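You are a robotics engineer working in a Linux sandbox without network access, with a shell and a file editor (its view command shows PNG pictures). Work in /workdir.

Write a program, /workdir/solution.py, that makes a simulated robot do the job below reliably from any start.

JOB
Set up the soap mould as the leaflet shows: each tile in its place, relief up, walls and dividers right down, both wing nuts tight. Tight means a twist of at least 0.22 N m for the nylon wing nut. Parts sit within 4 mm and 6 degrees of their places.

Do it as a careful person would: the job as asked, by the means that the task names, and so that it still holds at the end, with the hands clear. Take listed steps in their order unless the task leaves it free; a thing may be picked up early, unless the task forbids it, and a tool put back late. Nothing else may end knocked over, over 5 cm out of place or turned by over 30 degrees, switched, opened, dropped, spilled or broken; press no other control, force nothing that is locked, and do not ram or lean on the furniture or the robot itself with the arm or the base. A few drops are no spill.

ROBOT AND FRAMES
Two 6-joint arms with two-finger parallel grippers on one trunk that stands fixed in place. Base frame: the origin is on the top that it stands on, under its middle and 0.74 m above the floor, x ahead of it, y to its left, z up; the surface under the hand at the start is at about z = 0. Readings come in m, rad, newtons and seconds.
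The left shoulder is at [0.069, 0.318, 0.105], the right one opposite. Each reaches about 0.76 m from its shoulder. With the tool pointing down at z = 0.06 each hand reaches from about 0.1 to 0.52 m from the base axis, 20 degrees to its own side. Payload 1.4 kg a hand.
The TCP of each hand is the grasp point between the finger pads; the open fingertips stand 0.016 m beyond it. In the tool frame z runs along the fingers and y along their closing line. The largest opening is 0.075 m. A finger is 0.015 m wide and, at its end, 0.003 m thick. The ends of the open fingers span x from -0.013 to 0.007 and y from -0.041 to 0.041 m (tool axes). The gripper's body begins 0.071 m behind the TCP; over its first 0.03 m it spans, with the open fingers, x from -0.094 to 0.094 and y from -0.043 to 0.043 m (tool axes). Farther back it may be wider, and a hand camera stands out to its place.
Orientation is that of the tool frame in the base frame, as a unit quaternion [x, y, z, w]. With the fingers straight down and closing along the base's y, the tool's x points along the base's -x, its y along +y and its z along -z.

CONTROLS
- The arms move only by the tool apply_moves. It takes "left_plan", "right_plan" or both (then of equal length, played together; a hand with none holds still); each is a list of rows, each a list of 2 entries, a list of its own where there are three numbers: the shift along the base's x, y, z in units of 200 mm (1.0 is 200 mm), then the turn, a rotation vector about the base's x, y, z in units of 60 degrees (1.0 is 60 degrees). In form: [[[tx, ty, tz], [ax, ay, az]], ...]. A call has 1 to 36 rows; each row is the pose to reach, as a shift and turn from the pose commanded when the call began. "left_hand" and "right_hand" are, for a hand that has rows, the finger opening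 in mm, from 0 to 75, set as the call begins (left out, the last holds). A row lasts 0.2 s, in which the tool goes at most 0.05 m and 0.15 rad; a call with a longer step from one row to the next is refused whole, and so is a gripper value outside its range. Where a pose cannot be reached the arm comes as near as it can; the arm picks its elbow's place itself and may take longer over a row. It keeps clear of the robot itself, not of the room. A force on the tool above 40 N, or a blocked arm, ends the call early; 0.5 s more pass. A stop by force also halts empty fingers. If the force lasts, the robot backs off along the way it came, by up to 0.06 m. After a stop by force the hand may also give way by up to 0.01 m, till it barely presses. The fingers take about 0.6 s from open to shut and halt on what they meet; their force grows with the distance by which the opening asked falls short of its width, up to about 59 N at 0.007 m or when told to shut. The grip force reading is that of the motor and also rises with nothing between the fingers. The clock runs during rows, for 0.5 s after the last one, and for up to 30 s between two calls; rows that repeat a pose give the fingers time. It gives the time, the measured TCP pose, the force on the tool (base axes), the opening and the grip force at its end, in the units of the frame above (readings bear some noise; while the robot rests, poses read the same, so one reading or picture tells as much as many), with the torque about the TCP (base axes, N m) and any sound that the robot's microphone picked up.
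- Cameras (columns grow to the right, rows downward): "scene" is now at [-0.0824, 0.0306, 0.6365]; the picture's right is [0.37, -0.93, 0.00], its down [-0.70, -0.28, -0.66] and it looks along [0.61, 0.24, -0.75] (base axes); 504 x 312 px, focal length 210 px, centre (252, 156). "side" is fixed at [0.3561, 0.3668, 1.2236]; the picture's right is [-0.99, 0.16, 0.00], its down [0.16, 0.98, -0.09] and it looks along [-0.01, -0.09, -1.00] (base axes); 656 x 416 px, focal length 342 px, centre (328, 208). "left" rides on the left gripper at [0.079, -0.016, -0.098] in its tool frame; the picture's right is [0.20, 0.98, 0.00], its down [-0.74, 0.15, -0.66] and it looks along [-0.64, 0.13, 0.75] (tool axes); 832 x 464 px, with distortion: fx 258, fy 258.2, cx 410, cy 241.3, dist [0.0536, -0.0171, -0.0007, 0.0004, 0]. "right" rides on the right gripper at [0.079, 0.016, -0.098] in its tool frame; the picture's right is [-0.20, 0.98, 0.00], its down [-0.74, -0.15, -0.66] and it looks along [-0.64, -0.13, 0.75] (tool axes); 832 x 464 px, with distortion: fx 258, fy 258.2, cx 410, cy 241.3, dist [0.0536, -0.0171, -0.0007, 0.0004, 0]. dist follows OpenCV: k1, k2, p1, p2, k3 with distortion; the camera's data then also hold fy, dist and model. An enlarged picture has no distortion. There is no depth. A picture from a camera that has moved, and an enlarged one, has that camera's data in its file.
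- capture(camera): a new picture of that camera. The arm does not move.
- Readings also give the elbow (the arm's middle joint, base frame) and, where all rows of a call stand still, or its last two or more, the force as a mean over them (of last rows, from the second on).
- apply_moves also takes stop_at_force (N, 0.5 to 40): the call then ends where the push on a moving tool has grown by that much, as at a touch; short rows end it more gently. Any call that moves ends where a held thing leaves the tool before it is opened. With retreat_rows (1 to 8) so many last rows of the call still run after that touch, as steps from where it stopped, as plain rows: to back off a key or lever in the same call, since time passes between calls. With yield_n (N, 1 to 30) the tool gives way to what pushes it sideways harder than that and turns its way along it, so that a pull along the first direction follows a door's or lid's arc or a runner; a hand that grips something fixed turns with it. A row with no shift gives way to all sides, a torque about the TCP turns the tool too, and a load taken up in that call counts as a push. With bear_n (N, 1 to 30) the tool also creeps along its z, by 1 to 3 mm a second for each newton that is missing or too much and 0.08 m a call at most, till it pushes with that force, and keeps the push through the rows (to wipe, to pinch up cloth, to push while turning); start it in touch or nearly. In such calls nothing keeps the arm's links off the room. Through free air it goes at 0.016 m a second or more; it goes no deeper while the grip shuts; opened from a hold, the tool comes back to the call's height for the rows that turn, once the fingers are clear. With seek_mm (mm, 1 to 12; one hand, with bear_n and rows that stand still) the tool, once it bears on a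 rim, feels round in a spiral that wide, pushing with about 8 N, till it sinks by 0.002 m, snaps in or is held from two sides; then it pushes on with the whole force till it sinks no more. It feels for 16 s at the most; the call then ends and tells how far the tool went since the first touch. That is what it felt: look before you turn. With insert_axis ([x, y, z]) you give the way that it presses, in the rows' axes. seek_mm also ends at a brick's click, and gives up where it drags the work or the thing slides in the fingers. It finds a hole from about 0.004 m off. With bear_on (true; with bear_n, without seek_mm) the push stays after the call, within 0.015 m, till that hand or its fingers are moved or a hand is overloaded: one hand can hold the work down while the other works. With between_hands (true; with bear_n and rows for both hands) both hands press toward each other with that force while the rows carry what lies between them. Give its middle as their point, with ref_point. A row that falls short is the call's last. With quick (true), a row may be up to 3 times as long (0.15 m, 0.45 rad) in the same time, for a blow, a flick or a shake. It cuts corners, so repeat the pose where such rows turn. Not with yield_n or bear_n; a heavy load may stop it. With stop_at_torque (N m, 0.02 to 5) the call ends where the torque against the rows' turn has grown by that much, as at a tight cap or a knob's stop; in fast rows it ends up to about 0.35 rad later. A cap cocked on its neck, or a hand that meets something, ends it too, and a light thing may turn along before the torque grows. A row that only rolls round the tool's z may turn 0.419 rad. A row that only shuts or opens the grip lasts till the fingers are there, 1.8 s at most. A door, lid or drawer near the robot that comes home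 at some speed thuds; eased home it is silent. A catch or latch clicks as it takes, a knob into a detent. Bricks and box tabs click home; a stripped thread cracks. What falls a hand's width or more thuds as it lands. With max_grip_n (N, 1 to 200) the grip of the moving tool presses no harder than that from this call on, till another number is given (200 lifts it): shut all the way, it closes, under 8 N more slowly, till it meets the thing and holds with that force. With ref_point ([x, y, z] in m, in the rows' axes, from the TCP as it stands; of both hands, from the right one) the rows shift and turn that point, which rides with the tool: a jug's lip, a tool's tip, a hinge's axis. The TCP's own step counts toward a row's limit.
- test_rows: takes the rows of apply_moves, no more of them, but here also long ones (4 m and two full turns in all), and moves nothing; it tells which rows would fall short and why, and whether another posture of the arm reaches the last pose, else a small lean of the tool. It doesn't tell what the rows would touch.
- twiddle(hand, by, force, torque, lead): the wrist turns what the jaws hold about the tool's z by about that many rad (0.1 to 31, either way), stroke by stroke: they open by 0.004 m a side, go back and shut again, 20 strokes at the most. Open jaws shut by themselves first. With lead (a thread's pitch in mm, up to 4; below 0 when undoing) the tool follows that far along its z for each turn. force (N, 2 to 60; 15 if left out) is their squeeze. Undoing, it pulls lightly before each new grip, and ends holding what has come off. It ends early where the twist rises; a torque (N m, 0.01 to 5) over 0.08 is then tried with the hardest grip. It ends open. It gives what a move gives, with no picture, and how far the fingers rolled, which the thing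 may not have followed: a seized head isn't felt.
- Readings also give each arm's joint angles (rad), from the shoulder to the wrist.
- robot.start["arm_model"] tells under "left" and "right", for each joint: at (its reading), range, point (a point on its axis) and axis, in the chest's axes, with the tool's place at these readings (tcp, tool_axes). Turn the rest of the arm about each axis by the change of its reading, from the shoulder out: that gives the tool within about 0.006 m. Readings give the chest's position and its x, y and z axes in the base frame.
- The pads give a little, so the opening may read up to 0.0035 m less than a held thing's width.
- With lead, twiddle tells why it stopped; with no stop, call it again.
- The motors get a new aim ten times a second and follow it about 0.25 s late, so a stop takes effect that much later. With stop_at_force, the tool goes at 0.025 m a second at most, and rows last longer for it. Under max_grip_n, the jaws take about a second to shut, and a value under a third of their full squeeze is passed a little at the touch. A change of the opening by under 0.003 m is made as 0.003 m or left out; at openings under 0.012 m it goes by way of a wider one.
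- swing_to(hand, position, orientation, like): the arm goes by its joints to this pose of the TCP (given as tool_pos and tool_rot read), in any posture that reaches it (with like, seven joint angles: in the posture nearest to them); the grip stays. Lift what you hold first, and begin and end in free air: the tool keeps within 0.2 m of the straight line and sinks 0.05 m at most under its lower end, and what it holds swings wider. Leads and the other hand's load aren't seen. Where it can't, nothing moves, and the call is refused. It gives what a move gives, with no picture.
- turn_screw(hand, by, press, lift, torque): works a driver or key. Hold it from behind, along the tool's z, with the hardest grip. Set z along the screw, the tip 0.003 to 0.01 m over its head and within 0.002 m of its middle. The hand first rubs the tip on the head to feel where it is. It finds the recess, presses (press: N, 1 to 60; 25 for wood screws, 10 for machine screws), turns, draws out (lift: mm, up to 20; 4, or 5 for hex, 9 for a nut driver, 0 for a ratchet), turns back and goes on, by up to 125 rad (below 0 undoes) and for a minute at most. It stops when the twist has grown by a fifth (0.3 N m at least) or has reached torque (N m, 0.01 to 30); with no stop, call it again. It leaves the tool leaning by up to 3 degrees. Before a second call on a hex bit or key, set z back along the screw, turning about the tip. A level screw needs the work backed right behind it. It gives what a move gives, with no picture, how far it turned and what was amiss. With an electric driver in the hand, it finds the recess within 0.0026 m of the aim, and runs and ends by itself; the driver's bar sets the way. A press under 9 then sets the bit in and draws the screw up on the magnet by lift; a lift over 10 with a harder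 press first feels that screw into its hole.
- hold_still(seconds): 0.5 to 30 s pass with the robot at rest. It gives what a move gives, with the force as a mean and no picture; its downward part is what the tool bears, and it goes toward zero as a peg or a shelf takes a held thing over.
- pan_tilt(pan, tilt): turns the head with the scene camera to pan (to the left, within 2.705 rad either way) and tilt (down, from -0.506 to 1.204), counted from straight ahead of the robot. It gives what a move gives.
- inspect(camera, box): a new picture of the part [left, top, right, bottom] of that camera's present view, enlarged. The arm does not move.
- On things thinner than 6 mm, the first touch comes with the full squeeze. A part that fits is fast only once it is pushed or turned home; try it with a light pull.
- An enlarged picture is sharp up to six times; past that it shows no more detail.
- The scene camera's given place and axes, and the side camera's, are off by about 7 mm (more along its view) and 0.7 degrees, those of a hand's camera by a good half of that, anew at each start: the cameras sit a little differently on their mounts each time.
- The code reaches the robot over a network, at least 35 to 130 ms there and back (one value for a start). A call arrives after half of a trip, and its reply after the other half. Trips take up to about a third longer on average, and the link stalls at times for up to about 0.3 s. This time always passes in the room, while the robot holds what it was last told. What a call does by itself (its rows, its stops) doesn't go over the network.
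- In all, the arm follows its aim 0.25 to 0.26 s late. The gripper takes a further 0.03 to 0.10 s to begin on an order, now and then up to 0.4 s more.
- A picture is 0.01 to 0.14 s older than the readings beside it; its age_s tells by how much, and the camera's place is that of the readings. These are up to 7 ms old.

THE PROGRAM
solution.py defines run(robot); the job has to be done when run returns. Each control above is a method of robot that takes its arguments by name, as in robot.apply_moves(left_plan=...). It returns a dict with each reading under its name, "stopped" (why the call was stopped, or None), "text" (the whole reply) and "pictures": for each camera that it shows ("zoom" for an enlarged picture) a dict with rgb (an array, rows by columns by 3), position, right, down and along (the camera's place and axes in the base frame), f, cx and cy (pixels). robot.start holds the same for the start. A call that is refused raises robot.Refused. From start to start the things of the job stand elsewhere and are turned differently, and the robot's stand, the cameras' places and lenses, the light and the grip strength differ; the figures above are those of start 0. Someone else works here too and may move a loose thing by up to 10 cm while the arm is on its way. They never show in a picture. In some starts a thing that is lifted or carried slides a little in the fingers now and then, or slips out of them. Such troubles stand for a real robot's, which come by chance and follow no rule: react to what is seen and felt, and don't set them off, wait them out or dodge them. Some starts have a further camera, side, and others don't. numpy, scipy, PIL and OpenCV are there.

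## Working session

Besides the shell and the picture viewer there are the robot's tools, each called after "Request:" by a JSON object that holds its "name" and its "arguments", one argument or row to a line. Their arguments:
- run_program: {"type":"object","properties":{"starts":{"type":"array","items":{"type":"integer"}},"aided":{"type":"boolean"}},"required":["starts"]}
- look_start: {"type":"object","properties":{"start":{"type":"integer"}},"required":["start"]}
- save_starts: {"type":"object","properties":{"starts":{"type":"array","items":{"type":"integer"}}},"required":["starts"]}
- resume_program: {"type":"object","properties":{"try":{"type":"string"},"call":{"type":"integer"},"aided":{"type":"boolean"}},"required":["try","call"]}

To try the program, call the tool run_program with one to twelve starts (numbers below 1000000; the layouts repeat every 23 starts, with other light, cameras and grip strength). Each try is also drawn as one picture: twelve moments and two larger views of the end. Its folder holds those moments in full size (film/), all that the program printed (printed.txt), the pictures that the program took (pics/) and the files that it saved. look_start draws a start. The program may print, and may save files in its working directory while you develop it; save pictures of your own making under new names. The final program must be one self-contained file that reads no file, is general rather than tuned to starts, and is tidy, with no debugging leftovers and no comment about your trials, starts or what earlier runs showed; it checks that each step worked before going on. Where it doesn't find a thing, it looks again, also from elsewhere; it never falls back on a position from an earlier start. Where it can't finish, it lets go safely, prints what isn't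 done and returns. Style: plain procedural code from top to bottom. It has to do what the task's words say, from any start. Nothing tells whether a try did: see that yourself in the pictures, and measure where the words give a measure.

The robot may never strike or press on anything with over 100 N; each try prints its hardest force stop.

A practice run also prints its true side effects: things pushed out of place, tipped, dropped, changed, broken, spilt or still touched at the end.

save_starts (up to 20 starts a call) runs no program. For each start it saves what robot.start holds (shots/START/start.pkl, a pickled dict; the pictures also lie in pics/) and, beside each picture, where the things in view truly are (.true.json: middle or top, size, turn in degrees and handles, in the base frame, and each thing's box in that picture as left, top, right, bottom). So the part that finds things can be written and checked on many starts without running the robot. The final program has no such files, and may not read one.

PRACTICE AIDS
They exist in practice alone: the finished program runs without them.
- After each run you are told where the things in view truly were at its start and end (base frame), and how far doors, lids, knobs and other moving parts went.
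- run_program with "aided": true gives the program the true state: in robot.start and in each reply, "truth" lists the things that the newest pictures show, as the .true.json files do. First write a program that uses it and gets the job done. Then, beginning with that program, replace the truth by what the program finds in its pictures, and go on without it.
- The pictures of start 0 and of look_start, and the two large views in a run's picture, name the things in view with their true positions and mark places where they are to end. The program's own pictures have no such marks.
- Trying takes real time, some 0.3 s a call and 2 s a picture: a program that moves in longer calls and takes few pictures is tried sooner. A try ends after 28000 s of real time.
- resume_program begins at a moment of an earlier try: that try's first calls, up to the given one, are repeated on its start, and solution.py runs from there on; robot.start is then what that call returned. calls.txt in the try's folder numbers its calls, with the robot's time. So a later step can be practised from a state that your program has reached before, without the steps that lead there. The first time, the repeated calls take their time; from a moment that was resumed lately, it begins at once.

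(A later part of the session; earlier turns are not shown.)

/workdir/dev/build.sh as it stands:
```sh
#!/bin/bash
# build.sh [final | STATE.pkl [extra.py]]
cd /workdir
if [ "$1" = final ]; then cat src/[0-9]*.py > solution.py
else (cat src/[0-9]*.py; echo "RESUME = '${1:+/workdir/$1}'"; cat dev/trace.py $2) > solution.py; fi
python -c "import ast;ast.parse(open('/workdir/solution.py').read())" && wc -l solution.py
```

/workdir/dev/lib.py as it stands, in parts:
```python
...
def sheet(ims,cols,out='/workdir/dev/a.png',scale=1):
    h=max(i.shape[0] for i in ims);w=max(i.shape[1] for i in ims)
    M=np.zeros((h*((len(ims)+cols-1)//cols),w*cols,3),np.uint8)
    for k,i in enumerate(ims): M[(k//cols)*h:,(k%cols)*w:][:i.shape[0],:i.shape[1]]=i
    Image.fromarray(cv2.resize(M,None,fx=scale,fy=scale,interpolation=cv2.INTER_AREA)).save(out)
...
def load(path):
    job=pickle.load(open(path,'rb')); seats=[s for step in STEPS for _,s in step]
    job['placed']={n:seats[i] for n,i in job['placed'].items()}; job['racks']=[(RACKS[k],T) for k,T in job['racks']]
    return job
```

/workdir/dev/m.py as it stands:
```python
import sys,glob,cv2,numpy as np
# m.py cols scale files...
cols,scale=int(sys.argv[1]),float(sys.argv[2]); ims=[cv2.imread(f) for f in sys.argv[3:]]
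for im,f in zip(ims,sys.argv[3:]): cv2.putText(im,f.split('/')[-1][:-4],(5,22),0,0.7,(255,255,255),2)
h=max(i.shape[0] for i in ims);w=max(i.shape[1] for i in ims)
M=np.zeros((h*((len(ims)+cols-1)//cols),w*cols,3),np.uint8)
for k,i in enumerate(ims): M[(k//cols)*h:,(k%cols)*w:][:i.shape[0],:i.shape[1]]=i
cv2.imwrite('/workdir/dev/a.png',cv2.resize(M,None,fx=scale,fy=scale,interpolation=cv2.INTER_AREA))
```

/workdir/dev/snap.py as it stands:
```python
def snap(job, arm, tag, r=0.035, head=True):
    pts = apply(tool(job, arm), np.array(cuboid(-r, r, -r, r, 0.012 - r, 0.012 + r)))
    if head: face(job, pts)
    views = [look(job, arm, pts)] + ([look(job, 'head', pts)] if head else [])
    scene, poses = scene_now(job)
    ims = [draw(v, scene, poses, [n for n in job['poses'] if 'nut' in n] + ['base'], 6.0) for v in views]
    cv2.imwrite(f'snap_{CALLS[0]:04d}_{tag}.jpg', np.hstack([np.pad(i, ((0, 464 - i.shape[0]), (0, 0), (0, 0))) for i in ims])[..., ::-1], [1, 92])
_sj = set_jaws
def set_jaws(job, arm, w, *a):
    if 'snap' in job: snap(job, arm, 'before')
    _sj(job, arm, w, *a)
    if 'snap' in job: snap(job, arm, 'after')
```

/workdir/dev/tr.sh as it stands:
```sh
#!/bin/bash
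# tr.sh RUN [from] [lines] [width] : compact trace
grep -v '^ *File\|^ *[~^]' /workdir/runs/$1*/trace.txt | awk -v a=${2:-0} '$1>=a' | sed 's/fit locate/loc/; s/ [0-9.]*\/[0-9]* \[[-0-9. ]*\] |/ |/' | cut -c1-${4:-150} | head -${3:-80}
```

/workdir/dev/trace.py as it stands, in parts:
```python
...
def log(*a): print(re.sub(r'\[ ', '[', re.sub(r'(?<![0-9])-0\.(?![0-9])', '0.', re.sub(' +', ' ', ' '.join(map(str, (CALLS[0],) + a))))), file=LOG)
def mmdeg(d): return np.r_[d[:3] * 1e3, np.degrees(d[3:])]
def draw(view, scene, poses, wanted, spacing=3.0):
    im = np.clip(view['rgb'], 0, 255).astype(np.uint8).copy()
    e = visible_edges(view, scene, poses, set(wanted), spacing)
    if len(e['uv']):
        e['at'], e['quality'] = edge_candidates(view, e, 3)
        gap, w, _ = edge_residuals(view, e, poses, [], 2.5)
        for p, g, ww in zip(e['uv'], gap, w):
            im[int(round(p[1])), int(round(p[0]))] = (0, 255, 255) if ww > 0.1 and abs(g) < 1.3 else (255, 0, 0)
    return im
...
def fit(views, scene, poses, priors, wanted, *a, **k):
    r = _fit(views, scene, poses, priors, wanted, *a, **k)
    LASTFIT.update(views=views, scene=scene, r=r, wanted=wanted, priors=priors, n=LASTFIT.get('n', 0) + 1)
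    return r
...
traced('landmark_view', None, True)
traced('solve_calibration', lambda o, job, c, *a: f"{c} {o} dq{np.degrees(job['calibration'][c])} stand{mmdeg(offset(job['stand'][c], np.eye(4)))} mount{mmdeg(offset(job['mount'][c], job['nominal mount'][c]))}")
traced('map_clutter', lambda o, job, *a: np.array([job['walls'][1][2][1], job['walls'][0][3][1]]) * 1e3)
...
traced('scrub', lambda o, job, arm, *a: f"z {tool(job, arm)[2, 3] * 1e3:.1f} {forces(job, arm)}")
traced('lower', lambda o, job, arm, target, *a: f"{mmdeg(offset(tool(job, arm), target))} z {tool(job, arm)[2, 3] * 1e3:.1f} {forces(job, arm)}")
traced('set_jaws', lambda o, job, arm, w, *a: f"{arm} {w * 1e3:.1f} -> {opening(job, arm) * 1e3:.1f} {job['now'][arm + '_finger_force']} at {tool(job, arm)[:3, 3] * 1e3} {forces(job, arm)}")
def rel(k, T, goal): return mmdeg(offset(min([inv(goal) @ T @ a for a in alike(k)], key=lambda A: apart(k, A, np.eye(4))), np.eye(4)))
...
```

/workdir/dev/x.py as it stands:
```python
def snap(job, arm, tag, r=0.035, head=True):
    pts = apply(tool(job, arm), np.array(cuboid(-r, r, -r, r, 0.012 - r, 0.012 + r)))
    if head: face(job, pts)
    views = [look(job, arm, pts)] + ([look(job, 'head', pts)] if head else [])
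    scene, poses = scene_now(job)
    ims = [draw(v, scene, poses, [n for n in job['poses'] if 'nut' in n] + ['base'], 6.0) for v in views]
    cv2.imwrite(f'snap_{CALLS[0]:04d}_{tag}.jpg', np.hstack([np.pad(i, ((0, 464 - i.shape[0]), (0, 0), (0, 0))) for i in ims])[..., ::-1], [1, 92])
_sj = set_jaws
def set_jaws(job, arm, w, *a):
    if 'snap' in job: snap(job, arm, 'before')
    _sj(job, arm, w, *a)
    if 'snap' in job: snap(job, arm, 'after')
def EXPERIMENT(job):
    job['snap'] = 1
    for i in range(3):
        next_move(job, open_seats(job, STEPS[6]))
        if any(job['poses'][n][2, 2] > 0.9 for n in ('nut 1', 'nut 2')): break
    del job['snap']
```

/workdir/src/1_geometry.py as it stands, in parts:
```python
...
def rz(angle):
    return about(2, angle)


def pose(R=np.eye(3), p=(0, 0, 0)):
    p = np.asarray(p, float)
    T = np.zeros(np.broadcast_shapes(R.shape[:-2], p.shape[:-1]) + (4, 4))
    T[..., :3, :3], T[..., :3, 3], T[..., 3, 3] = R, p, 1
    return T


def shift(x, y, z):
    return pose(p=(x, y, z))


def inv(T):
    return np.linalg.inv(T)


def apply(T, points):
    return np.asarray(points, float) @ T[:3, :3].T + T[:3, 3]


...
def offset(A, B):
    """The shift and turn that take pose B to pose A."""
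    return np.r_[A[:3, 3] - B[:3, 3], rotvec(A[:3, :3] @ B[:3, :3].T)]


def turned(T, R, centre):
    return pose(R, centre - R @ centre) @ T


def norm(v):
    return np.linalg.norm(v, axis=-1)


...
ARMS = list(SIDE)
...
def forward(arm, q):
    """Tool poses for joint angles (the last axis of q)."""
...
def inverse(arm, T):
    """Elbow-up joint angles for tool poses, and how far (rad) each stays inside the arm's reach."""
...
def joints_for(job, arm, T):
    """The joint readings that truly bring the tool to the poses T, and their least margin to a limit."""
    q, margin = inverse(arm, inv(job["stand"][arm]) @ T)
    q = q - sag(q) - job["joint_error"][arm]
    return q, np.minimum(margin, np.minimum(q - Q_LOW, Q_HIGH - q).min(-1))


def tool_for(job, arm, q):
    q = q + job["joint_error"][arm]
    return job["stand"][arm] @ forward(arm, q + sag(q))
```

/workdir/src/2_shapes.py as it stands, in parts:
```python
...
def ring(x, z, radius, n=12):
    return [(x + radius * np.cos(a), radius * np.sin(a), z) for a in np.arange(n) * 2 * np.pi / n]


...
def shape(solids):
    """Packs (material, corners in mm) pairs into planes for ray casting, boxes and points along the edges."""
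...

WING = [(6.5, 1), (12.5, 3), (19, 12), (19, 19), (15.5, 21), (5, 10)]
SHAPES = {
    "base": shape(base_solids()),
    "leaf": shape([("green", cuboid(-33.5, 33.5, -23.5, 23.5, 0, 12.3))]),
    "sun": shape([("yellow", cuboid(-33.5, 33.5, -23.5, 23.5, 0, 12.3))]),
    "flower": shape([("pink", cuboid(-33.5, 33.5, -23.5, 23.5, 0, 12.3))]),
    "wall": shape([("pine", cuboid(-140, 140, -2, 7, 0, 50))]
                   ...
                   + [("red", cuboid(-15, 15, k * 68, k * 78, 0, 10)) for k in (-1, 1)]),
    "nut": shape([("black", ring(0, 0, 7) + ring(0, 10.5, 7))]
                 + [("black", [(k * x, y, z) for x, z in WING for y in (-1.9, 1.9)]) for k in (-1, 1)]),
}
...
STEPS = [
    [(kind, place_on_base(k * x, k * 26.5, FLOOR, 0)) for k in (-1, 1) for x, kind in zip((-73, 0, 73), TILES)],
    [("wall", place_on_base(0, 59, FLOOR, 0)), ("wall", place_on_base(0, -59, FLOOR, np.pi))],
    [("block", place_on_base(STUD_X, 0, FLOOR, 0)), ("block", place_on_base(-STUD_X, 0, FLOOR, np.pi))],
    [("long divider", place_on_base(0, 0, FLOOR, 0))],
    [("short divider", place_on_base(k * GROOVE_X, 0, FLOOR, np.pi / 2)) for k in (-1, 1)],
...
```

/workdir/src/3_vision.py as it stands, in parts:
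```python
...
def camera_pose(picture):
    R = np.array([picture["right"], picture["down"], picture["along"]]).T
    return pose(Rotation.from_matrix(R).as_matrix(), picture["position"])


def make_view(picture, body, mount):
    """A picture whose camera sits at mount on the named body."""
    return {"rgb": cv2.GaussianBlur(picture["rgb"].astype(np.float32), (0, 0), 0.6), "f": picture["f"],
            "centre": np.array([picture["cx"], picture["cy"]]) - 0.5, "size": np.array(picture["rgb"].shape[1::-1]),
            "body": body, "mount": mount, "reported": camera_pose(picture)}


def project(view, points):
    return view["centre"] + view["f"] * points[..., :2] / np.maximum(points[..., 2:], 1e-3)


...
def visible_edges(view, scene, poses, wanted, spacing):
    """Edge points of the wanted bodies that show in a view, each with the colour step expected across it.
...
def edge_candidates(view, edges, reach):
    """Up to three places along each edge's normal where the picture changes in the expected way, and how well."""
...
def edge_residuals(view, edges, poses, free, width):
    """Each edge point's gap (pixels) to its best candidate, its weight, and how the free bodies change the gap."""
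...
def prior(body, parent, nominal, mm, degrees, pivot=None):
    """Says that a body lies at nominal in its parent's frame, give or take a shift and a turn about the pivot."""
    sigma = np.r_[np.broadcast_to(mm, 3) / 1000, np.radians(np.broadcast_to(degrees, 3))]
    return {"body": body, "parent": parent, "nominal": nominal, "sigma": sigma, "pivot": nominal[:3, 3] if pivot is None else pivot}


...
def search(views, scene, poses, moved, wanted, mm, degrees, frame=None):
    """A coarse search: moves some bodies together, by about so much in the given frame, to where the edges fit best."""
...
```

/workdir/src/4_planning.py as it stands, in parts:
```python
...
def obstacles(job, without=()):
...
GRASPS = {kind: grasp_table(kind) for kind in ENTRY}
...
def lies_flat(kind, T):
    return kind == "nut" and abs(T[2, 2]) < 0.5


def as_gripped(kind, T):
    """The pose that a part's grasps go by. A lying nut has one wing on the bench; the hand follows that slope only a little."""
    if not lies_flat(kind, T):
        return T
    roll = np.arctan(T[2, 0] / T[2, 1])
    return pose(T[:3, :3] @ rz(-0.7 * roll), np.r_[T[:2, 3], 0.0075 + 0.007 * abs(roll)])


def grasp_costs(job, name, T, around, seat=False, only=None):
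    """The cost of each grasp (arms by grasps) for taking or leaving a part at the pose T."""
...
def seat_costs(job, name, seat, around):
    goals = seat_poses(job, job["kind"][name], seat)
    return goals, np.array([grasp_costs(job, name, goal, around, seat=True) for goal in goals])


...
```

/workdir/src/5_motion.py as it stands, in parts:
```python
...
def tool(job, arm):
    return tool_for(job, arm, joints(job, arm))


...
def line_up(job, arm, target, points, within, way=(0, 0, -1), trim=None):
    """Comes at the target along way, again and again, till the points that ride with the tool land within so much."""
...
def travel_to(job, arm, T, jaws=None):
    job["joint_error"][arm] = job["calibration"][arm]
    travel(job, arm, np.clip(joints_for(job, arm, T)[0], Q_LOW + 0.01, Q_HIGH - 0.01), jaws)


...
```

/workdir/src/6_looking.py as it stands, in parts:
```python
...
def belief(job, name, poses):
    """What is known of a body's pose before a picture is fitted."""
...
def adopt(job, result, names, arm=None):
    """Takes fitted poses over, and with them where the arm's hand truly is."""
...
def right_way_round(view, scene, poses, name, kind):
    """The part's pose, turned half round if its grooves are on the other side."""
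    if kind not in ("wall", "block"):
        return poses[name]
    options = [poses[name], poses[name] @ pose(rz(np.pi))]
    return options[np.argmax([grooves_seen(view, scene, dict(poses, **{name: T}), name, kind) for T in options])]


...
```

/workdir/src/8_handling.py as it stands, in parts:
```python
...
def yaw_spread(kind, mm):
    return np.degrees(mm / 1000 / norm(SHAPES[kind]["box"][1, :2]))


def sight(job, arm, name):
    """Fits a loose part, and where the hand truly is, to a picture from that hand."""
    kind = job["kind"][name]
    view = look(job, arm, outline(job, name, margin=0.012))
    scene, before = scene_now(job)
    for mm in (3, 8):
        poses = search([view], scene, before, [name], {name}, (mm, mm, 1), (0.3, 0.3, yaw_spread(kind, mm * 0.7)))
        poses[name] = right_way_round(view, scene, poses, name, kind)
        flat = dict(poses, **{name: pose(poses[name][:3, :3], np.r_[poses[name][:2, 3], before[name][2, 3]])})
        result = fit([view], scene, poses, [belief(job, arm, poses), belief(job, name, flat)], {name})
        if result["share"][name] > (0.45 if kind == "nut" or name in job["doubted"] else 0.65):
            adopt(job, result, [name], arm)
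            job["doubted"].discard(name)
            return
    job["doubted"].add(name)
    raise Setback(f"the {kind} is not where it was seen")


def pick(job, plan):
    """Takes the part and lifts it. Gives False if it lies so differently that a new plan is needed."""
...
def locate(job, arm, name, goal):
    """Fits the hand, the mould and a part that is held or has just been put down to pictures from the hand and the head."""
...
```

View /workdir/dev/a.png

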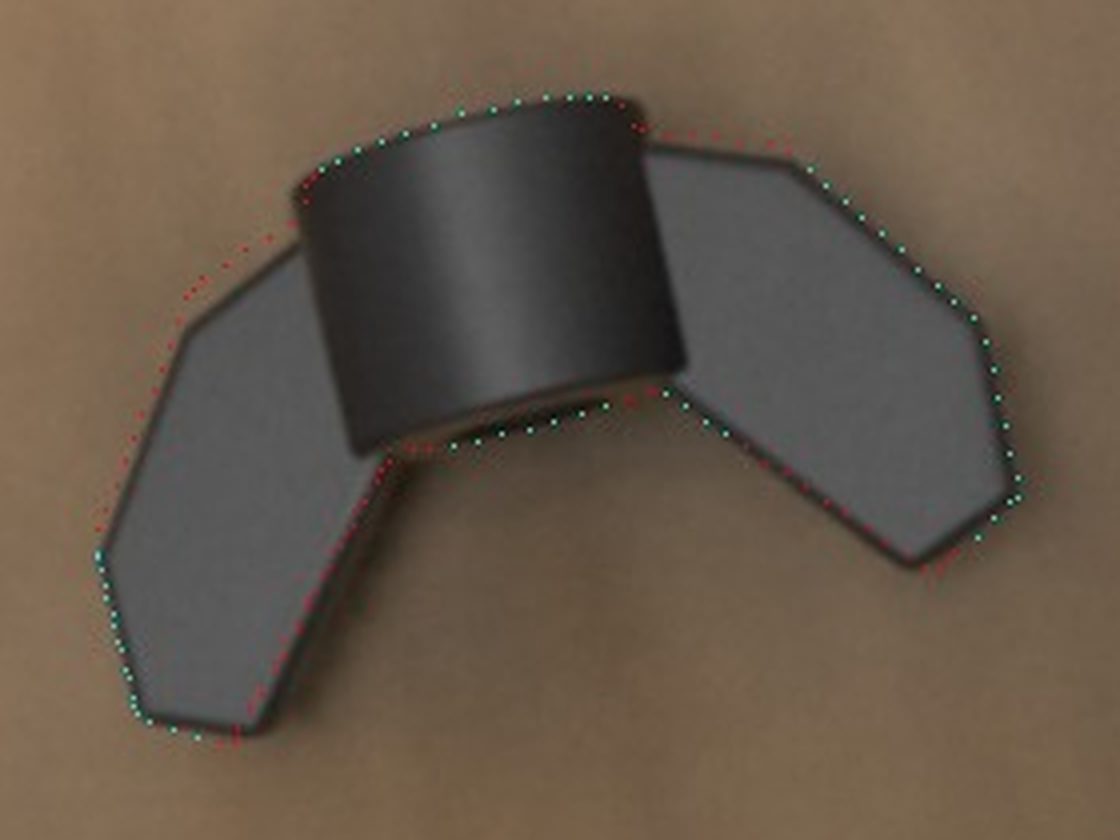

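```bash
cd /workdir; ls runs/020_start25/pics; cat runs/021_start25/pics/590_zoom.json; cat > dev/nut3.py <<'E'
exec(open('/workdir/dev/lib.py').read())
job=load('/workdir/runs/021_start25/state_0533.pkl')
d=json.load(open('/workdir/runs/021_start25/pics/590_zoom.json')); print(d.keys())
print({n:(T[:3,3]*1e3) for n,T in job['poses'].items() if 'nut' in n})
E
python dev/nut3.py; cat runs/021_start25/trace.txt
```

```text
559_zoom.json
559_zoom.png
561_zoom.json
561_zoom.png
568_zoom.json
568_zoom.png
569_zoom.json
569_zoom.png
571_zoom.json
571_zoom.png
572_zoom.json
572_zoom.png
580_zoom.json
580_zoom.png
581_zoom.json
581_zoom.png
583_zoom.json
583_zoom.png
584_zoom.json
584_zoom.png
588_zoom.json
588_zoom.png
{"position": [0.1917, -0.3125, 0.182], "right": [-0.9645, 0.2138, -0.1551], "down": [0.1806, 0.9623, 0.2035], "along": [0.1928, 0.1683, -0.9667], "f": 1035.8, "cx": 429.9, "cy": 520.5, "age_s": 0.035}dict_keys(['position', 'right', 'down', 'along', 'f', 'cx', 'cy', 'age_s'])
{'nut 1': array([498.58,  59.47,   6.76]), 'nut 2': array([ 211.06, -330.87,    6.76])}
530 ==== next_move t=797 real=13
530 plan_move nut 2 right g88 seat None cost 5.6 hops 2
533 fit sight x2 right 0.40/129 [0. 0. 0. 0. 0. 0.] | nut 2 0.43/129 [0.1 -0.2 0. 1.6 -0.5 0.4]
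533 sight SETBACK the nut is not where it was seen
533 ^^^^^^^^^^^^^^^^^^^^^
 File "solution.py", line 1874, in next_move
 return _next_move(job, seats)
 File "solution.py", line 1739, in next_move
 if pick(job, plan):
 ~~~~^^^^^^^^^^^
 File "solution.py", line 1520, in pick
 sight(job, arm, name)
 ~~~~~^^^^^^^^^^^^^^^^
 File "solution.py", line 1830, in g
 out = f(*a, **k)
 File "solution.py", line 1510, in sight
 raise Setback(f"the {kind} is not where it was seen")
<run_path>.Setback: the nut is not where it was seen

533 end real=17
```

```bash
cd /workdir; cat > dev/nut3.py <<'E'
exec(open('/workdir/dev/lib.py').read())
src=open('/workdir/dev/trace.py').read(); exec(src[src.index('def draw'):src.index('DEPTH =')])
def nut_shape(p):
    W=[(6.5,p[0]),(p[1],p[2]),(p[3],p[4]),(p[3],p[5]),(p[6],p[7]),(6,p[8])]
    return shape([("black", ring(0,0,p[9],16)+ring(0,p[10],p[9],16))]+[("black",[(k*x,y,z) for x,z in W for y in (-p[11],p[11])]) for k in (-1,1)])
cases=[]
for st,pic,name in (('021_start25/state_0533','021_start25/pics/590','nut 2'),('020_start25/state_0505','020_start25/pics/559','nut 2')):
    job=load(f'/workdir/runs/{st}.pkl'); d=json.load(open(f'/workdir/runs/{pic}_zoom.json')); d['rgb']=np.array(Image.open(f'/workdir/runs/{pic}_zoom.png').convert('RGB'))
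    C=camera_pose(d)
    best=min(ARMS,key=lambda a:0)
    for arm in ARMS:
        T=C@inv(job['nominal mount'][arm]); q,m=inverse(arm,T)
        if norm(offset(forward(arm,q),T))<1e-3 and m>0 and (arm=='right')==(T[1,3]<-0.05): best=arm
    T=C@inv(job['nominal mount'][best]); q=inverse(best,T)[0]
    job['joint_error'][best]=job['calibration'][best]
    H=tool_for(job,best,q); view=make_view(d,'cam',job['mount'][best])
    poses={'cam':H,'n':job['poses'][name]}; scene=[('n',SHAPES['nut'],np.eye(4))]
    poses=search([view],scene,poses,['n'],{'n'},(4,4,1),(1,1,10))
    cases.append((view,poses)); print(best)
def score(p,show=False):
    sh=nut_shape(p); scene=[('n',sh,np.eye(4))]; tot=0; ims=[]
    for view,poses in cases:
        r=fit([view],scene,poses,[prior('n',None,poses['n'],(8,8,0.3),(3,3,10))],{'n'},(6,4,3),2.5)
        e=visible_edges(view,scene,r['poses'],{'n'},2.0); e['at'],e['quality']=edge_candidates(view,e,5)
        gap,w,_=edge_residuals(view,e,r['poses'],[],6)
        tot+=np.mean(np.where(w>0.03,np.minimum(gap**2,9),9))
        if show:
            print(r['share'],r['count']); im=draw(view,scene,r['poses'],['n']); c=e['uv'].mean(0).astype(int); ims.append(cv2.resize(im[max(c[1]-110,0):c[1]+110,c[0]-150:c[0]+150],None,fx=2.5,fy=2.5,interpolation=cv2.INTER_CUBIC))
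    if show: sheet(ims,2)
    return tot
p=np.array([1.6,13.2,4.2,19,12.4,19.2,14.3,21,11.1,7.3,11,1.9]); s=score(p); print(s)
for step in (0.4,0.2,0.1):
  for it in range(2):
    for i in range(len(p)):
        if i==3: continue
        for sg in (1,-1):
            q=p.copy(); q[i]+=sg*step; t=score(q)
            if t<s: p,s=q,t; break
  print(step,s,p)
score(p,True)
E
time python dev/nut3.py
```

```text
right
left
5.864732976497913
0.4 5.801336545175603 [ 1.6 13.2  4.2 19.  12.  19.2 14.3 21.  11.1  7.3 11.   1.9]
0.2 5.580838233705116 [ 1.6 13.2  4.2 19.  12.2 19.2 14.3 21.  11.1  7.3 10.8  2.1]
0.1 5.580838233705116 [ 1.6 13.2  4.2 19.  12.2 19.2 14.3 21.  11.1  7.3 10.8  2.1]
{'n': np.float64(0.825)} {'n': 117}
{'n': np.float64(0.39669421487603307)} {'n': 118}
real	0m4.168s
user	0m4.225s
sys	0m0.088s
```

View /workdir/dev/a.png

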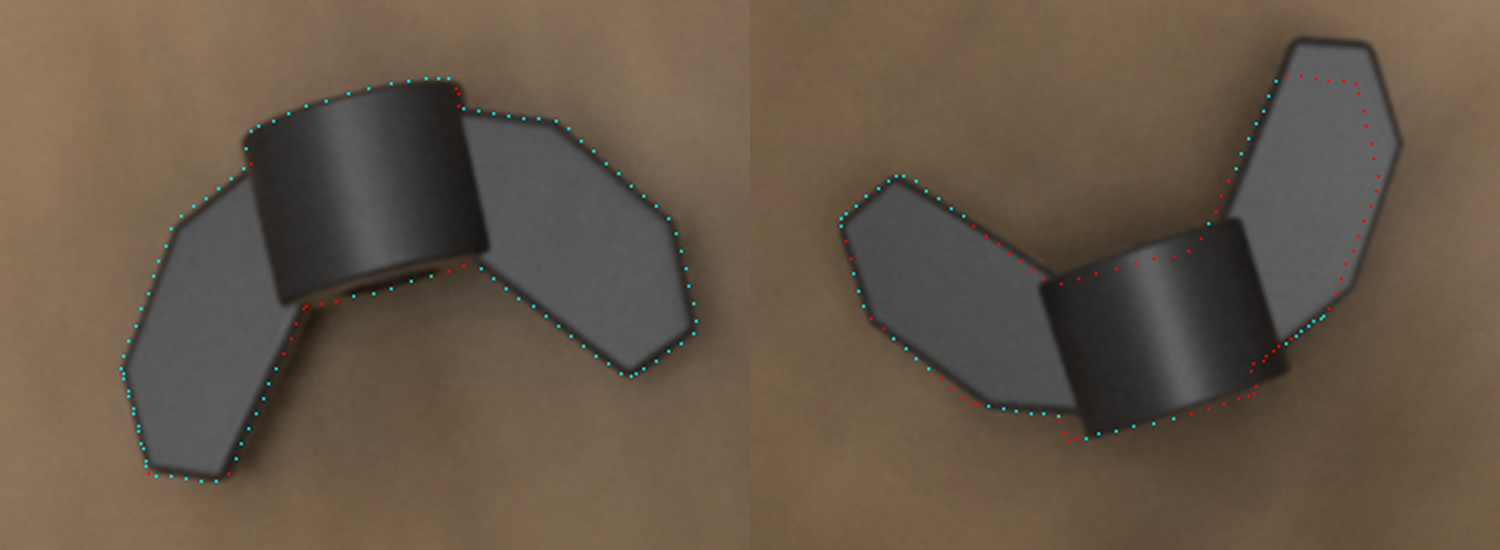

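```bash
cd /workdir; python - <<'E'
import re
p='src/2_shapes.py'; s=open(p).read()
s=s.replace("WING = [(6.5, 1), (12.5, 3), (19, 12), (19, 19), (15.5, 21), (5, 10)]","WING = [(6.5, 1.6), (13.2, 4.2), (19, 12.2), (19, 19.2), (14.3, 21), (6, 11.1)]")
s=s.replace('ring(0, 0, 7) + ring(0, 10.5, 7)','ring(0, 0, 7.3, 16) + ring(0, 10.8, 7.3, 16)').replace("for y in (-1.9, 1.9)","for y in (-2, 2)")
open(p,'w').write(s)
p='src/8_handling.py'; s=open(p).read()
old=s[s.index("    for mm in (3, 8):\n        poses = search([view], scene, before"):s.index("    job[\"doubted\"].add(name)")]
new='''    starts = [before]
    if lies_flat(kind, before[name]):
        starts.append(dict(before, **{name: before[name] @ pose(rz(-2 * roll_of(before[name])))}))
    for mm in (3, 8):
        results = []
        for start in starts:
            poses = search([view], scene, start, [name], {name}, (mm, mm, 1), (0.3, 0.3, yaw_spread(kind, mm * 0.7)))
            poses[name] = right_way_round(view, scene, poses, name, kind)
            flat = dict(poses, **{name: pose(poses[name][:3, :3], np.r_[poses[name][:2, 3], before[name][2, 3]])})
            results.append(fit([view], scene, poses, [belief(job, arm, poses), belief(job, name, flat)], {name}))
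        result = max(results, key=lambda result: result["share"][name])
        if result["share"][name] > (0.45 if name in job["doubted"] else 0.65):
            adopt(job, result, [name], arm)
            job["doubted"].discard(name)
            return
'''
s=s.replace(old,new); open(p,'w').write(s)
p='src/4_planning.py'; s=open(p).read()
s=s.replace('''def as_gripped(kind, T):''','''def roll_of(T):
    return np.arctan(T[2, 0] / T[2, 1])


def as_gripped(kind, T):''').replace('''    roll = np.arctan(T[2, 0] / T[2, 1])
    return pose(T[:3, :3] @ rz(-0.7 * roll), np.r_[T[:2, 3], 0.0075 + 0.007 * abs(roll)])''','''    return pose(T[:3, :3] @ rz(-0.7 * roll_of(T)), np.r_[T[:2, 3], 0.0075 + 0.007 * abs(roll_of(T))])''')
open(p,'w').write(s)
E
sed -i "s/^p=np.array(\[1.6,13.2.*$/p=np.array([1.6,13.2,4.2,19,12.2,19.2,14.3,21,11.1,7.3,10.8,2]); cases[1][1]['n']=cases[1][1]['n']@pose(rz(-2*roll_of(cases[1][1]['n']))); s=score(p); print(s)/" dev/nut3.py; python dev/nut3.py; dev/build.sh runs/020_start25/state_0530.pkl dev/x.py
```

```text
right
left
5.567055572023699
0.4 5.412356047640959 [ 1.2 13.2  4.2 19.  12.2 19.2 14.7 21.  10.7  7.3 10.8  2.8]
0.2 4.7072556803527075 [ 1.4 13.2  4.2 19.  12.  19.6 14.7 21.  10.9  7.5 11.2  3.2]
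0.1 4.50736990621782 [ 1.5 13.2  4.3 19.  12.  19.6 14.7 21.  10.9  7.5 11.2  3.2]
{'n': np.float64(0.8015267175572519)} {'n': 128}
{'n': np.float64(0.5378151260504201)} {'n': 116}
1915 solution.py
```

Request:
{"name": "resume_program", "arguments": {
  "try": "020_start25",
  "call": 530
}}

```text
start 25: the program ran to its end; ended at 831 s after 18 calls; force stops 0; side effects: mould nut1 is still touched; picture: runs/022_start25/film.png
truly, at the start (base frame, m): mould base middle [0.234, -0.049, 0.047], turned 159.0 degrees; flower tile middle [0.346, -0.232, 0.007], turned 176.0 degrees; sun tile middle [0.51, -0.32, 0.007], turned 21.0 degrees; leaf tile middle [0.326, -0.542, 0.007], turned -146.0 degrees; leaf tile middle [0.476, -0.223, 0.007], turned -1.0 degrees; sun tile middle [0.244, -0.232, 0.007], turned 173.0 degrees; flower tile middle [0.41, -0.413, 0.007], turned -35.0 degrees; long divider middle [0.356, 0.271, 0.03], turned 0.0 degrees; side wall middle [0.376, 0.128, 0.025], turned -4.0 degrees; end block middle [0.18, -0.379, 0.025], turned -21.0 degrees; short divider middle [0.286, 0.319, 0.03], turned 0.0 degrees; clamp cleat middle [0.171, 0.406, 0.012], turned -59.0 degrees; side wall middle [0.365, 0.202, 0.025], turned -11.0 degrees; end block middle [0.53, -0.533, 0.025], turned 20.0 degrees; short divider middle [0.426, 0.319, 0.03], turned 0.0 degrees; clamp cleat middle [0.374, 0.416, 0.012], turned -82.0 degrees
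truly, at the end (base frame, m): mould base middle [0.233, -0.05, 0.047], turned 159.0 degrees; flower tile middle [0.155, -0.048, 0.025], turned 159.0 degrees; sun tile middle [0.223, -0.074, 0.025], turned -21.0 degrees; leaf tile middle [0.175, 0.001, 0.025], turned -21.0 degrees; leaf tile middle [0.291, -0.101, 0.025], turned -21.0 degrees; sun tile middle [0.243, -0.025, 0.025], turned -21.0 degrees; flower tile middle [0.311, -0.051, 0.025], turned 159.0 degrees; long divider middle [0.233, -0.05, 0.043], turned -21.0 degrees; side wall middle [0.212, -0.104, 0.043], turned 159.0 degrees; end block middle [0.119, -0.005, 0.043], turned 159.0 degrees; short divider middle [0.198, -0.037, 0.043], turned -111.0 degrees; clamp cleat middle [0.348, -0.094, 0.07], turned -21.0 degrees; side wall middle [0.254, 0.006, 0.043], turned -21.0 degrees; end block middle [0.348, -0.094, 0.043], turned -21.0 degrees; short divider middle [0.266, -0.064, 0.043], turned -111.0 degrees; clamp cleat middle [0.118, -0.005, 0.07], turned 158.0 degrees
               ~~~~~^^^^^^^^^^^^^^
TypeError: <lambda>() got an unexpected keyword argument 'press'
```

```bash
cd /workdir; sed -i "s/traced('lower', lambda o, job, arm, target, \*a:/traced('lower', lambda o, job, arm, target, *a, **k:/; s/traced('set_jaws', lambda o, job, arm, w, \*a:/traced('set_jaws', lambda o, job, arm, w, *a, **k:/" dev/trace.py; dev/build.sh runs/020_start25/state_0530.pkl dev/x.py
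```

```text
1915 solution.py
```

Request:
{"name": "resume_program", "arguments": {
  "try": "020_start25",
  "call": 530
}}

```text
start 25: the program ran to its end; ended at 830 s after 22 calls; force stops 0; side effects: none; picture: runs/023_start25/film.png
truly, at the start (base frame, m): mould base middle [0.234, -0.049, 0.047], turned 159.0 degrees; flower tile middle [0.346, -0.232, 0.007], turned 176.0 degrees; sun tile middle [0.51, -0.32, 0.007], turned 21.0 degrees; leaf tile middle [0.326, -0.542, 0.007], turned -146.0 degrees; leaf tile middle [0.476, -0.223, 0.007], turned -1.0 degrees; sun tile middle [0.244, -0.232, 0.007], turned 173.0 degrees; flower tile middle [0.41, -0.413, 0.007], turned -35.0 degrees; long divider middle [0.356, 0.271, 0.03], turned 0.0 degrees; side wall middle [0.376, 0.128, 0.025], turned -4.0 degrees; end block middle [0.18, -0.379, 0.025], turned -21.0 degrees; short divider middle [0.286, 0.319, 0.03], turned 0.0 degrees; clamp cleat middle [0.171, 0.406, 0.012], turned -59.0 degrees; side wall middle [0.365, 0.202, 0.025], turned -11.0 degrees; end block middle [0.53, -0.533, 0.025], turned 20.0 degrees; short divider middle [0.426, 0.319, 0.03], turned 0.0 degrees; clamp cleat middle [0.374, 0.416, 0.012], turned -82.0 degrees
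truly, at the end (base frame, m): mould base middle [0.233, -0.05, 0.047], turned 159.0 degrees; flower tile middle [0.155, -0.048, 0.025], turned 159.0 degrees; sun tile middle [0.223, -0.074, 0.025], turned -21.0 degrees; leaf tile middle [0.175, 0.001, 0.025], turned -21.0 degrees; leaf tile middle [0.291, -0.101, 0.025], turned -21.0 degrees; sun tile middle [0.243, -0.025, 0.025], turned -21.0 degrees; flower tile middle [0.311, -0.051, 0.025], turned 159.0 degrees; long divider middle [0.233, -0.05, 0.043], turned -21.0 degrees; side wall middle [0.212, -0.104, 0.043], turned 159.0 degrees; end block middle [0.119, -0.005, 0.043], turned 159.0 degrees; short divider middle [0.198, -0.037, 0.043], turned -111.0 degrees; clamp cleat middle [0.348, -0.094, 0.07], turned -21.0 degrees; side wall middle [0.254, 0.006, 0.043], turned -21.0 degrees; end block middle [0.348, -0.094, 0.043], turned -21.0 degrees; short divider middle [0.266, -0.064, 0.043], turned -111.0 degrees; clamp cleat middle [0.118, -0.005, 0.07], turned 158.0 degrees
```

View /workdir/dev/a.png

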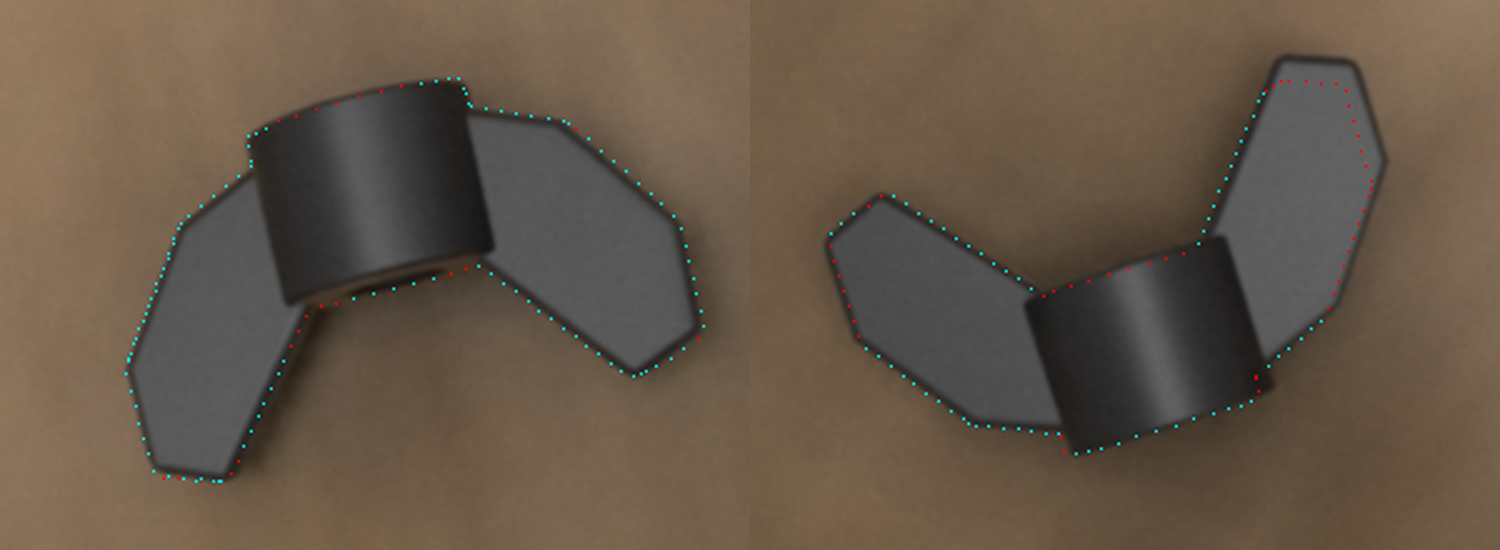

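```bash
cd /workdir; python - <<'E'
s=open('dev/nut3.py').read()
s=s[:s.index('for step in (0.4')]
s+='''
sh=nut_shape(p); scene=[('n',sh,np.eye(4))]; ims=[]
for view,poses in cases:
    best=None
    for roll in (0,1):
        P=dict(poses,n=poses['n']@pose(rz(-2*roll*roll_of(poses['n']))))
        P=search([view],scene,P,['n'],{'n'},(2,2,4),(6,6,5))
        r=fit([view],scene,P,[prior('n',None,P['n'],(8,8,5),(10,10,10))],{'n'},(8,6,4,3),2.5)
        print(r['share'],r['poses']['n'][:3,3]*1e3,r['poses']['n'][2,:3], (apply(r['poses']['n'],sh['points'])[:,2].min()*1e3))
        if best is None or r['share']['n']>best['share']['n']: best=r
    im=draw(view,scene,best['poses'],['n']); c=project(view,apply(inv(best['poses']['cam']@view['mount'])@best['poses']['n'],[0,0,0.01])).astype(int); ims.append(cv2.resize(im[max(c[1]-110,0):c[1]+110,c[0]-150:c[0]+150],None,fx=2.5,fy=2.5,interpolation=cv2.INTER_CUBIC))
sheet(ims,2)
'''
open('dev/nut4.py','w').write(s)
E
python dev/nut4.py; dev/tr.sh 023; ls runs/023*
```

```text
right
left
5.567055572023699
{'n': np.float64(0.8181818181818182)} [ 211.11 -334.68    8.06] [-0.28  0.96 -0.02] 0.5388170897945594
{'n': np.float64(0.788135593220339)} [ 211.09 -334.61    8.82] [ 0.07  1.   -0.01] 1.3833130250669239
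{'n': np.float64(0.8650793650793651)} [511.79 -45.69  18.15] [0.17 0.99 0.02] 10.960361598391158
{'n': np.float64(0.88)} [511.99 -45.34  18.05] [-0.11  0.99 -0.  ] 10.796238768963377
530 ==== next_move t=797 real=0
530 plan_move nut 2 right g88 seat None cost 6.0 hops 2
533 fit sight x2 right | nut 2 0.79/110 [0.1 0. 0. -0.3 -9.5 -0.5]
534 line_up [-0.9 0. -0.8 -0.3 -0.3 0.2] F[0 1 0] lag[0 -2 0]
535 lower [-0.1 0.5 6.1 -0.3 0.2 0.6] z 21.5 F[-3 8 9] lag[-1 -3 -6]
538 set_jaws right 0.0 -> 36.7 50.0 at [205.6 -319.6 20.5] F[0 2 5] lag[2 2 -6]
544 line_up [-0.2 0.2 -0.7 0.2 -0.3 -0.2] F[0 0 1] lag[0 -3 -2]
545 lower [0.8 -0.3 6.6 0.1 -0.6 -0.2] z 24.4 F[-4 0 8] lag[-1 -3 -9]
549 set_jaws right 49.8 -> 49.9 0.0 at [307.3 -234.7 24.6] F[1 1 0] lag[0 -1 1]
552 end real=19
calls.txt
film
film.png
fit_0533_sight.jpg
pics
printed.txt
snap_0537_before.jpg
snap_0540_after.jpg
snap_0548_before.jpg
snap_0551_after.jpg
solution.py
state_0530.pkl
state_0552.pkl
trace.txt
```

```bash
cd /workdir; python dev/m.py 2 0.62 runs/023_start25/snap_*.jpg
```

```text
(no output)
```

View /workdir/dev/a.png

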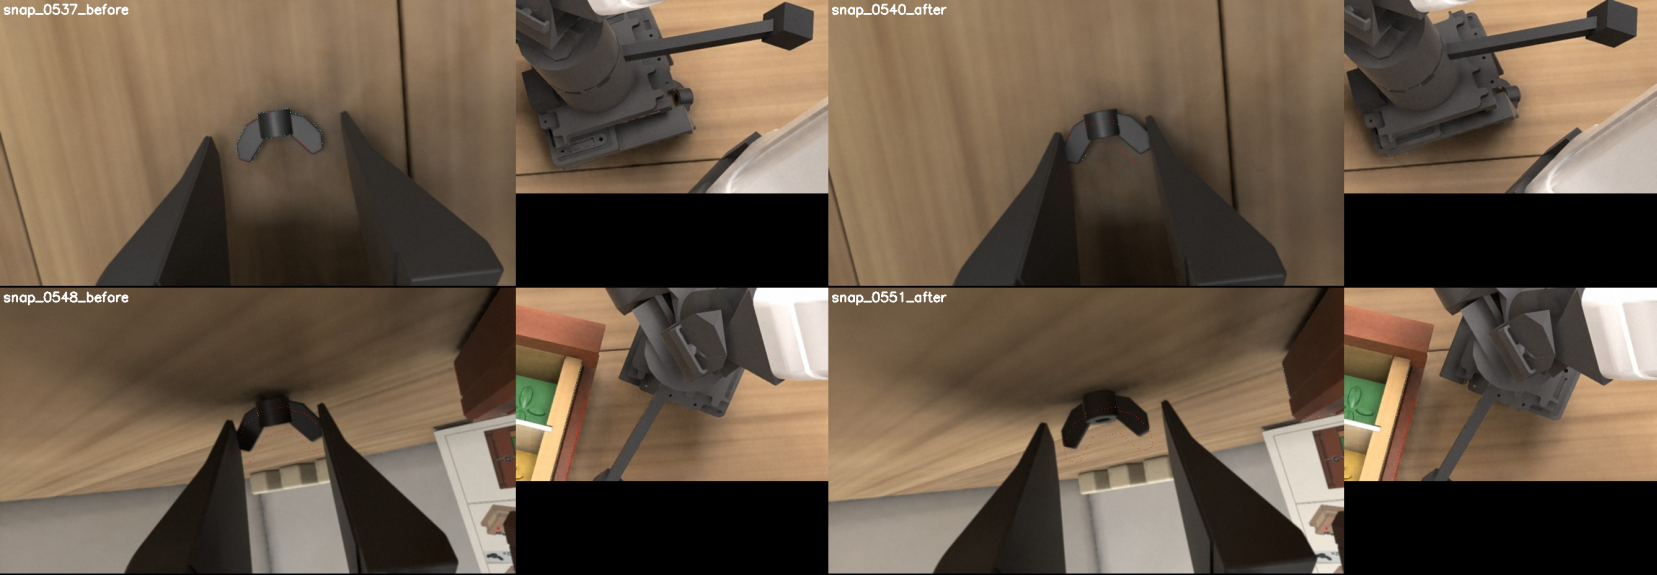

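```bash
cd /workdir; cat > dev/x.py <<'E'
exec(open('/workdir/dev/snap.py').read())
def stroke_margin(job, arm, T, centre, angles):
    return np.array([joints_for(job, arm, turned(T, rz(-a), centre))[1] for a in angles])
def EXPERIMENT(job):
    name = 'nut 2'
    seat = STEPS[6][1][1]
    print(apply(job['poses']['base'], seat[:3, 3]))
    around = obstacles(job, [name])
    for _ in range(2):
        taking = grasp_costs(job, name, job['poses'][name], around)
        goals, leaving = seat_costs(job, name, seat, around)
        total = taking + leaving
        for k, a, g in zip(*np.nonzero(np.isfinite(total))):
            m = stroke_margin(job, ARMS[a], goals[k] @ GRASPS['nut']['tool'][g], goals[k][:3, 3], np.arange(0, 3.6, 0.2))
            if m.min() < 0.02: total[k, a, g] = np.inf
        k, a, g = np.unravel_index(total.argmin(), total.shape)
        plan = {"name": name, "arm": ARMS[a], "grasp": g, "goal": goals[k], "seat": 1, "cost": total.min()}
        log('plan', k, a, g, total.min(), GRASPS['nut']['tool'][g][:3, 2] * 100, GRASPS['nut']['tool'][g][:3, 3] * 1e3)
        if pick(job, plan): break
    arm = plan['arm']
    snap(job, arm, 'held')
    on_base = inv(job["poses"]["base"]) @ plan["goal"]
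    travel_to(job, arm, shift(0, 0, 0.024) @ plan["goal"] @ inv(job["held"]["in_hand"]))
    locate(job, arm, name, plan['goal']); job['held']['checked'] = True
    goal = job['poses']['base'] @ on_base
    log('in hand', mmdeg(offset(job['held']['in_hand'] @ GRASPS['nut']['tool'][g], np.eye(4))))
    line_up(job, arm, shift(0, 0, 0.017) @ goal @ inv(job['held']['in_hand']), apply(shift(0, 0, 0.017) @ goal, [[0, 0, 0]]), 0.0004)
    locate(job, arm, name, goal)
    goal = job['poses']['base'] @ on_base
    log('nut', mmdeg(offset(tool(job, arm) @ job['held']['in_hand'], goal)))
    job['goal'] = goal; job['on_base'] = on_base
E
dev/build.sh runs/023_start25/state_0552.pkl dev/x.py
```

```text
1928 solution.py
```

Request:
{"name": "resume_program", "arguments": {
  "try": "023_start25",
  "call": 552
}}

```text
start 25: the program ran to its end; ended at 859 s after 20 calls; force stops 0; side effects: mould nut1 is still touched; picture: runs/024_start25/film.png
truly, at the start (base frame, m): mould base middle [0.234, -0.049, 0.047], turned 159.0 degrees; flower tile middle [0.346, -0.232, 0.007], turned 176.0 degrees; sun tile middle [0.51, -0.32, 0.007], turned 21.0 degrees; leaf tile middle [0.326, -0.542, 0.007], turned -146.0 degrees; leaf tile middle [0.476, -0.223, 0.007], turned -1.0 degrees; sun tile middle [0.244, -0.232, 0.007], turned 173.0 degrees; flower tile middle [0.41, -0.413, 0.007], turned -35.0 degrees; long divider middle [0.356, 0.271, 0.03], turned 0.0 degrees; side wall middle [0.376, 0.128, 0.025], turned -4.0 degrees; end block middle [0.18, -0.379, 0.025], turned -21.0 degrees; short divider middle [0.286, 0.319, 0.03], turned 0.0 degrees; clamp cleat middle [0.171, 0.406, 0.012], turned -59.0 degrees; side wall middle [0.365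, 0.202, 0.025], turned -11.0 degrees; end block middle [0.53, -0.533, 0.025], turned 20.0 degrees; short divider middle [0.426, 0.319, 0.03], turned 0.0 degrees; clamp cleat middle [0.374, 0.416, 0.012], turned -82.0 degrees
truly, at the end (base frame, m): mould base middle [0.233, -0.05, 0.047], turned 159.0 degrees; flower tile middle [0.155, -0.048, 0.025], turned 159.0 degrees; sun tile middle [0.223, -0.074, 0.025], turned -21.0 degrees; leaf tile middle [0.175, 0.001, 0.025], turned -21.0 degrees; leaf tile middle [0.291, -0.101, 0.025], turned -21.0 degrees; flower tile middle [0.311, -0.051, 0.025], turned 159.0 degrees; long divider middle [0.233, -0.05, 0.043], turned -21.0 degrees; side wall middle [0.212, -0.104, 0.043], turned 159.0 degrees; end block middle [0.119, -0.005, 0.043], turned 159.0 degrees; short divider middle [0.198, -0.037, 0.043], turned -111.0 degrees; clamp cleat middle [0.348, -0.094, 0.07], turned -21.0 degrees; side wall middle [0.254, 0.006, 0.043], turned -21.0 degrees; end block middle [0.348, -0.094, 0.043], turned -21.0 degrees; short divider middle [0.266, -0.064, 0.043], turned -111.0 degrees; clamp cleat middle [0.118, -0.005, 0.07], turned 158.0 degrees; nylon wing nut middle [0.117, -0.005, 0.109], turned -81.0 degrees
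[ 0.1 -0.   0.1]
```

```bash
cd /workdir; dev/tr.sh 024 0 40 220; python dev/m.py 1 0.7 runs/024_start25/fit_*locate.jpg runs/024_start25/snap*held.jpg
```

```text
552 plan 4 1 95 2.6639032460814067 [0. -13.1 -99.1] [0. 0.1 24.1]
554 fit sight x1 right | nut 2 0.66/107 [1.2 -0.5 0. -1. -3.8 -0.7]
556 line_up [0.4 0.4 0.2 0.4 0.2 0. ] F[0 0 1] lag[-1 -1 -2]
558 set_jaws right 0.0 -> 36.7 50.3 at [312.6 -239.2 24.4] F[-1 0 2] lag[-1 -1 -2]
565 loc x2 right | nut 2 0.68/82 [0.1 -0.4 -1.4 0.6 -0.5 0.2]
565 in hand [0.3 -0.1 -1. 0.6 -0.2 0.2]
570 line_up [-0.5 0. 0.4 -0.1 0.1 0.2] F[0 0 1] lag[0 -1 -3]
572 loc x2 right | nut 2 0.64/81 [0. 0. 0. 0.2 0. 0.1]
572 nut [-1.4 -0.3 17.5 0. 0. 0.3]
572 end real=28
```

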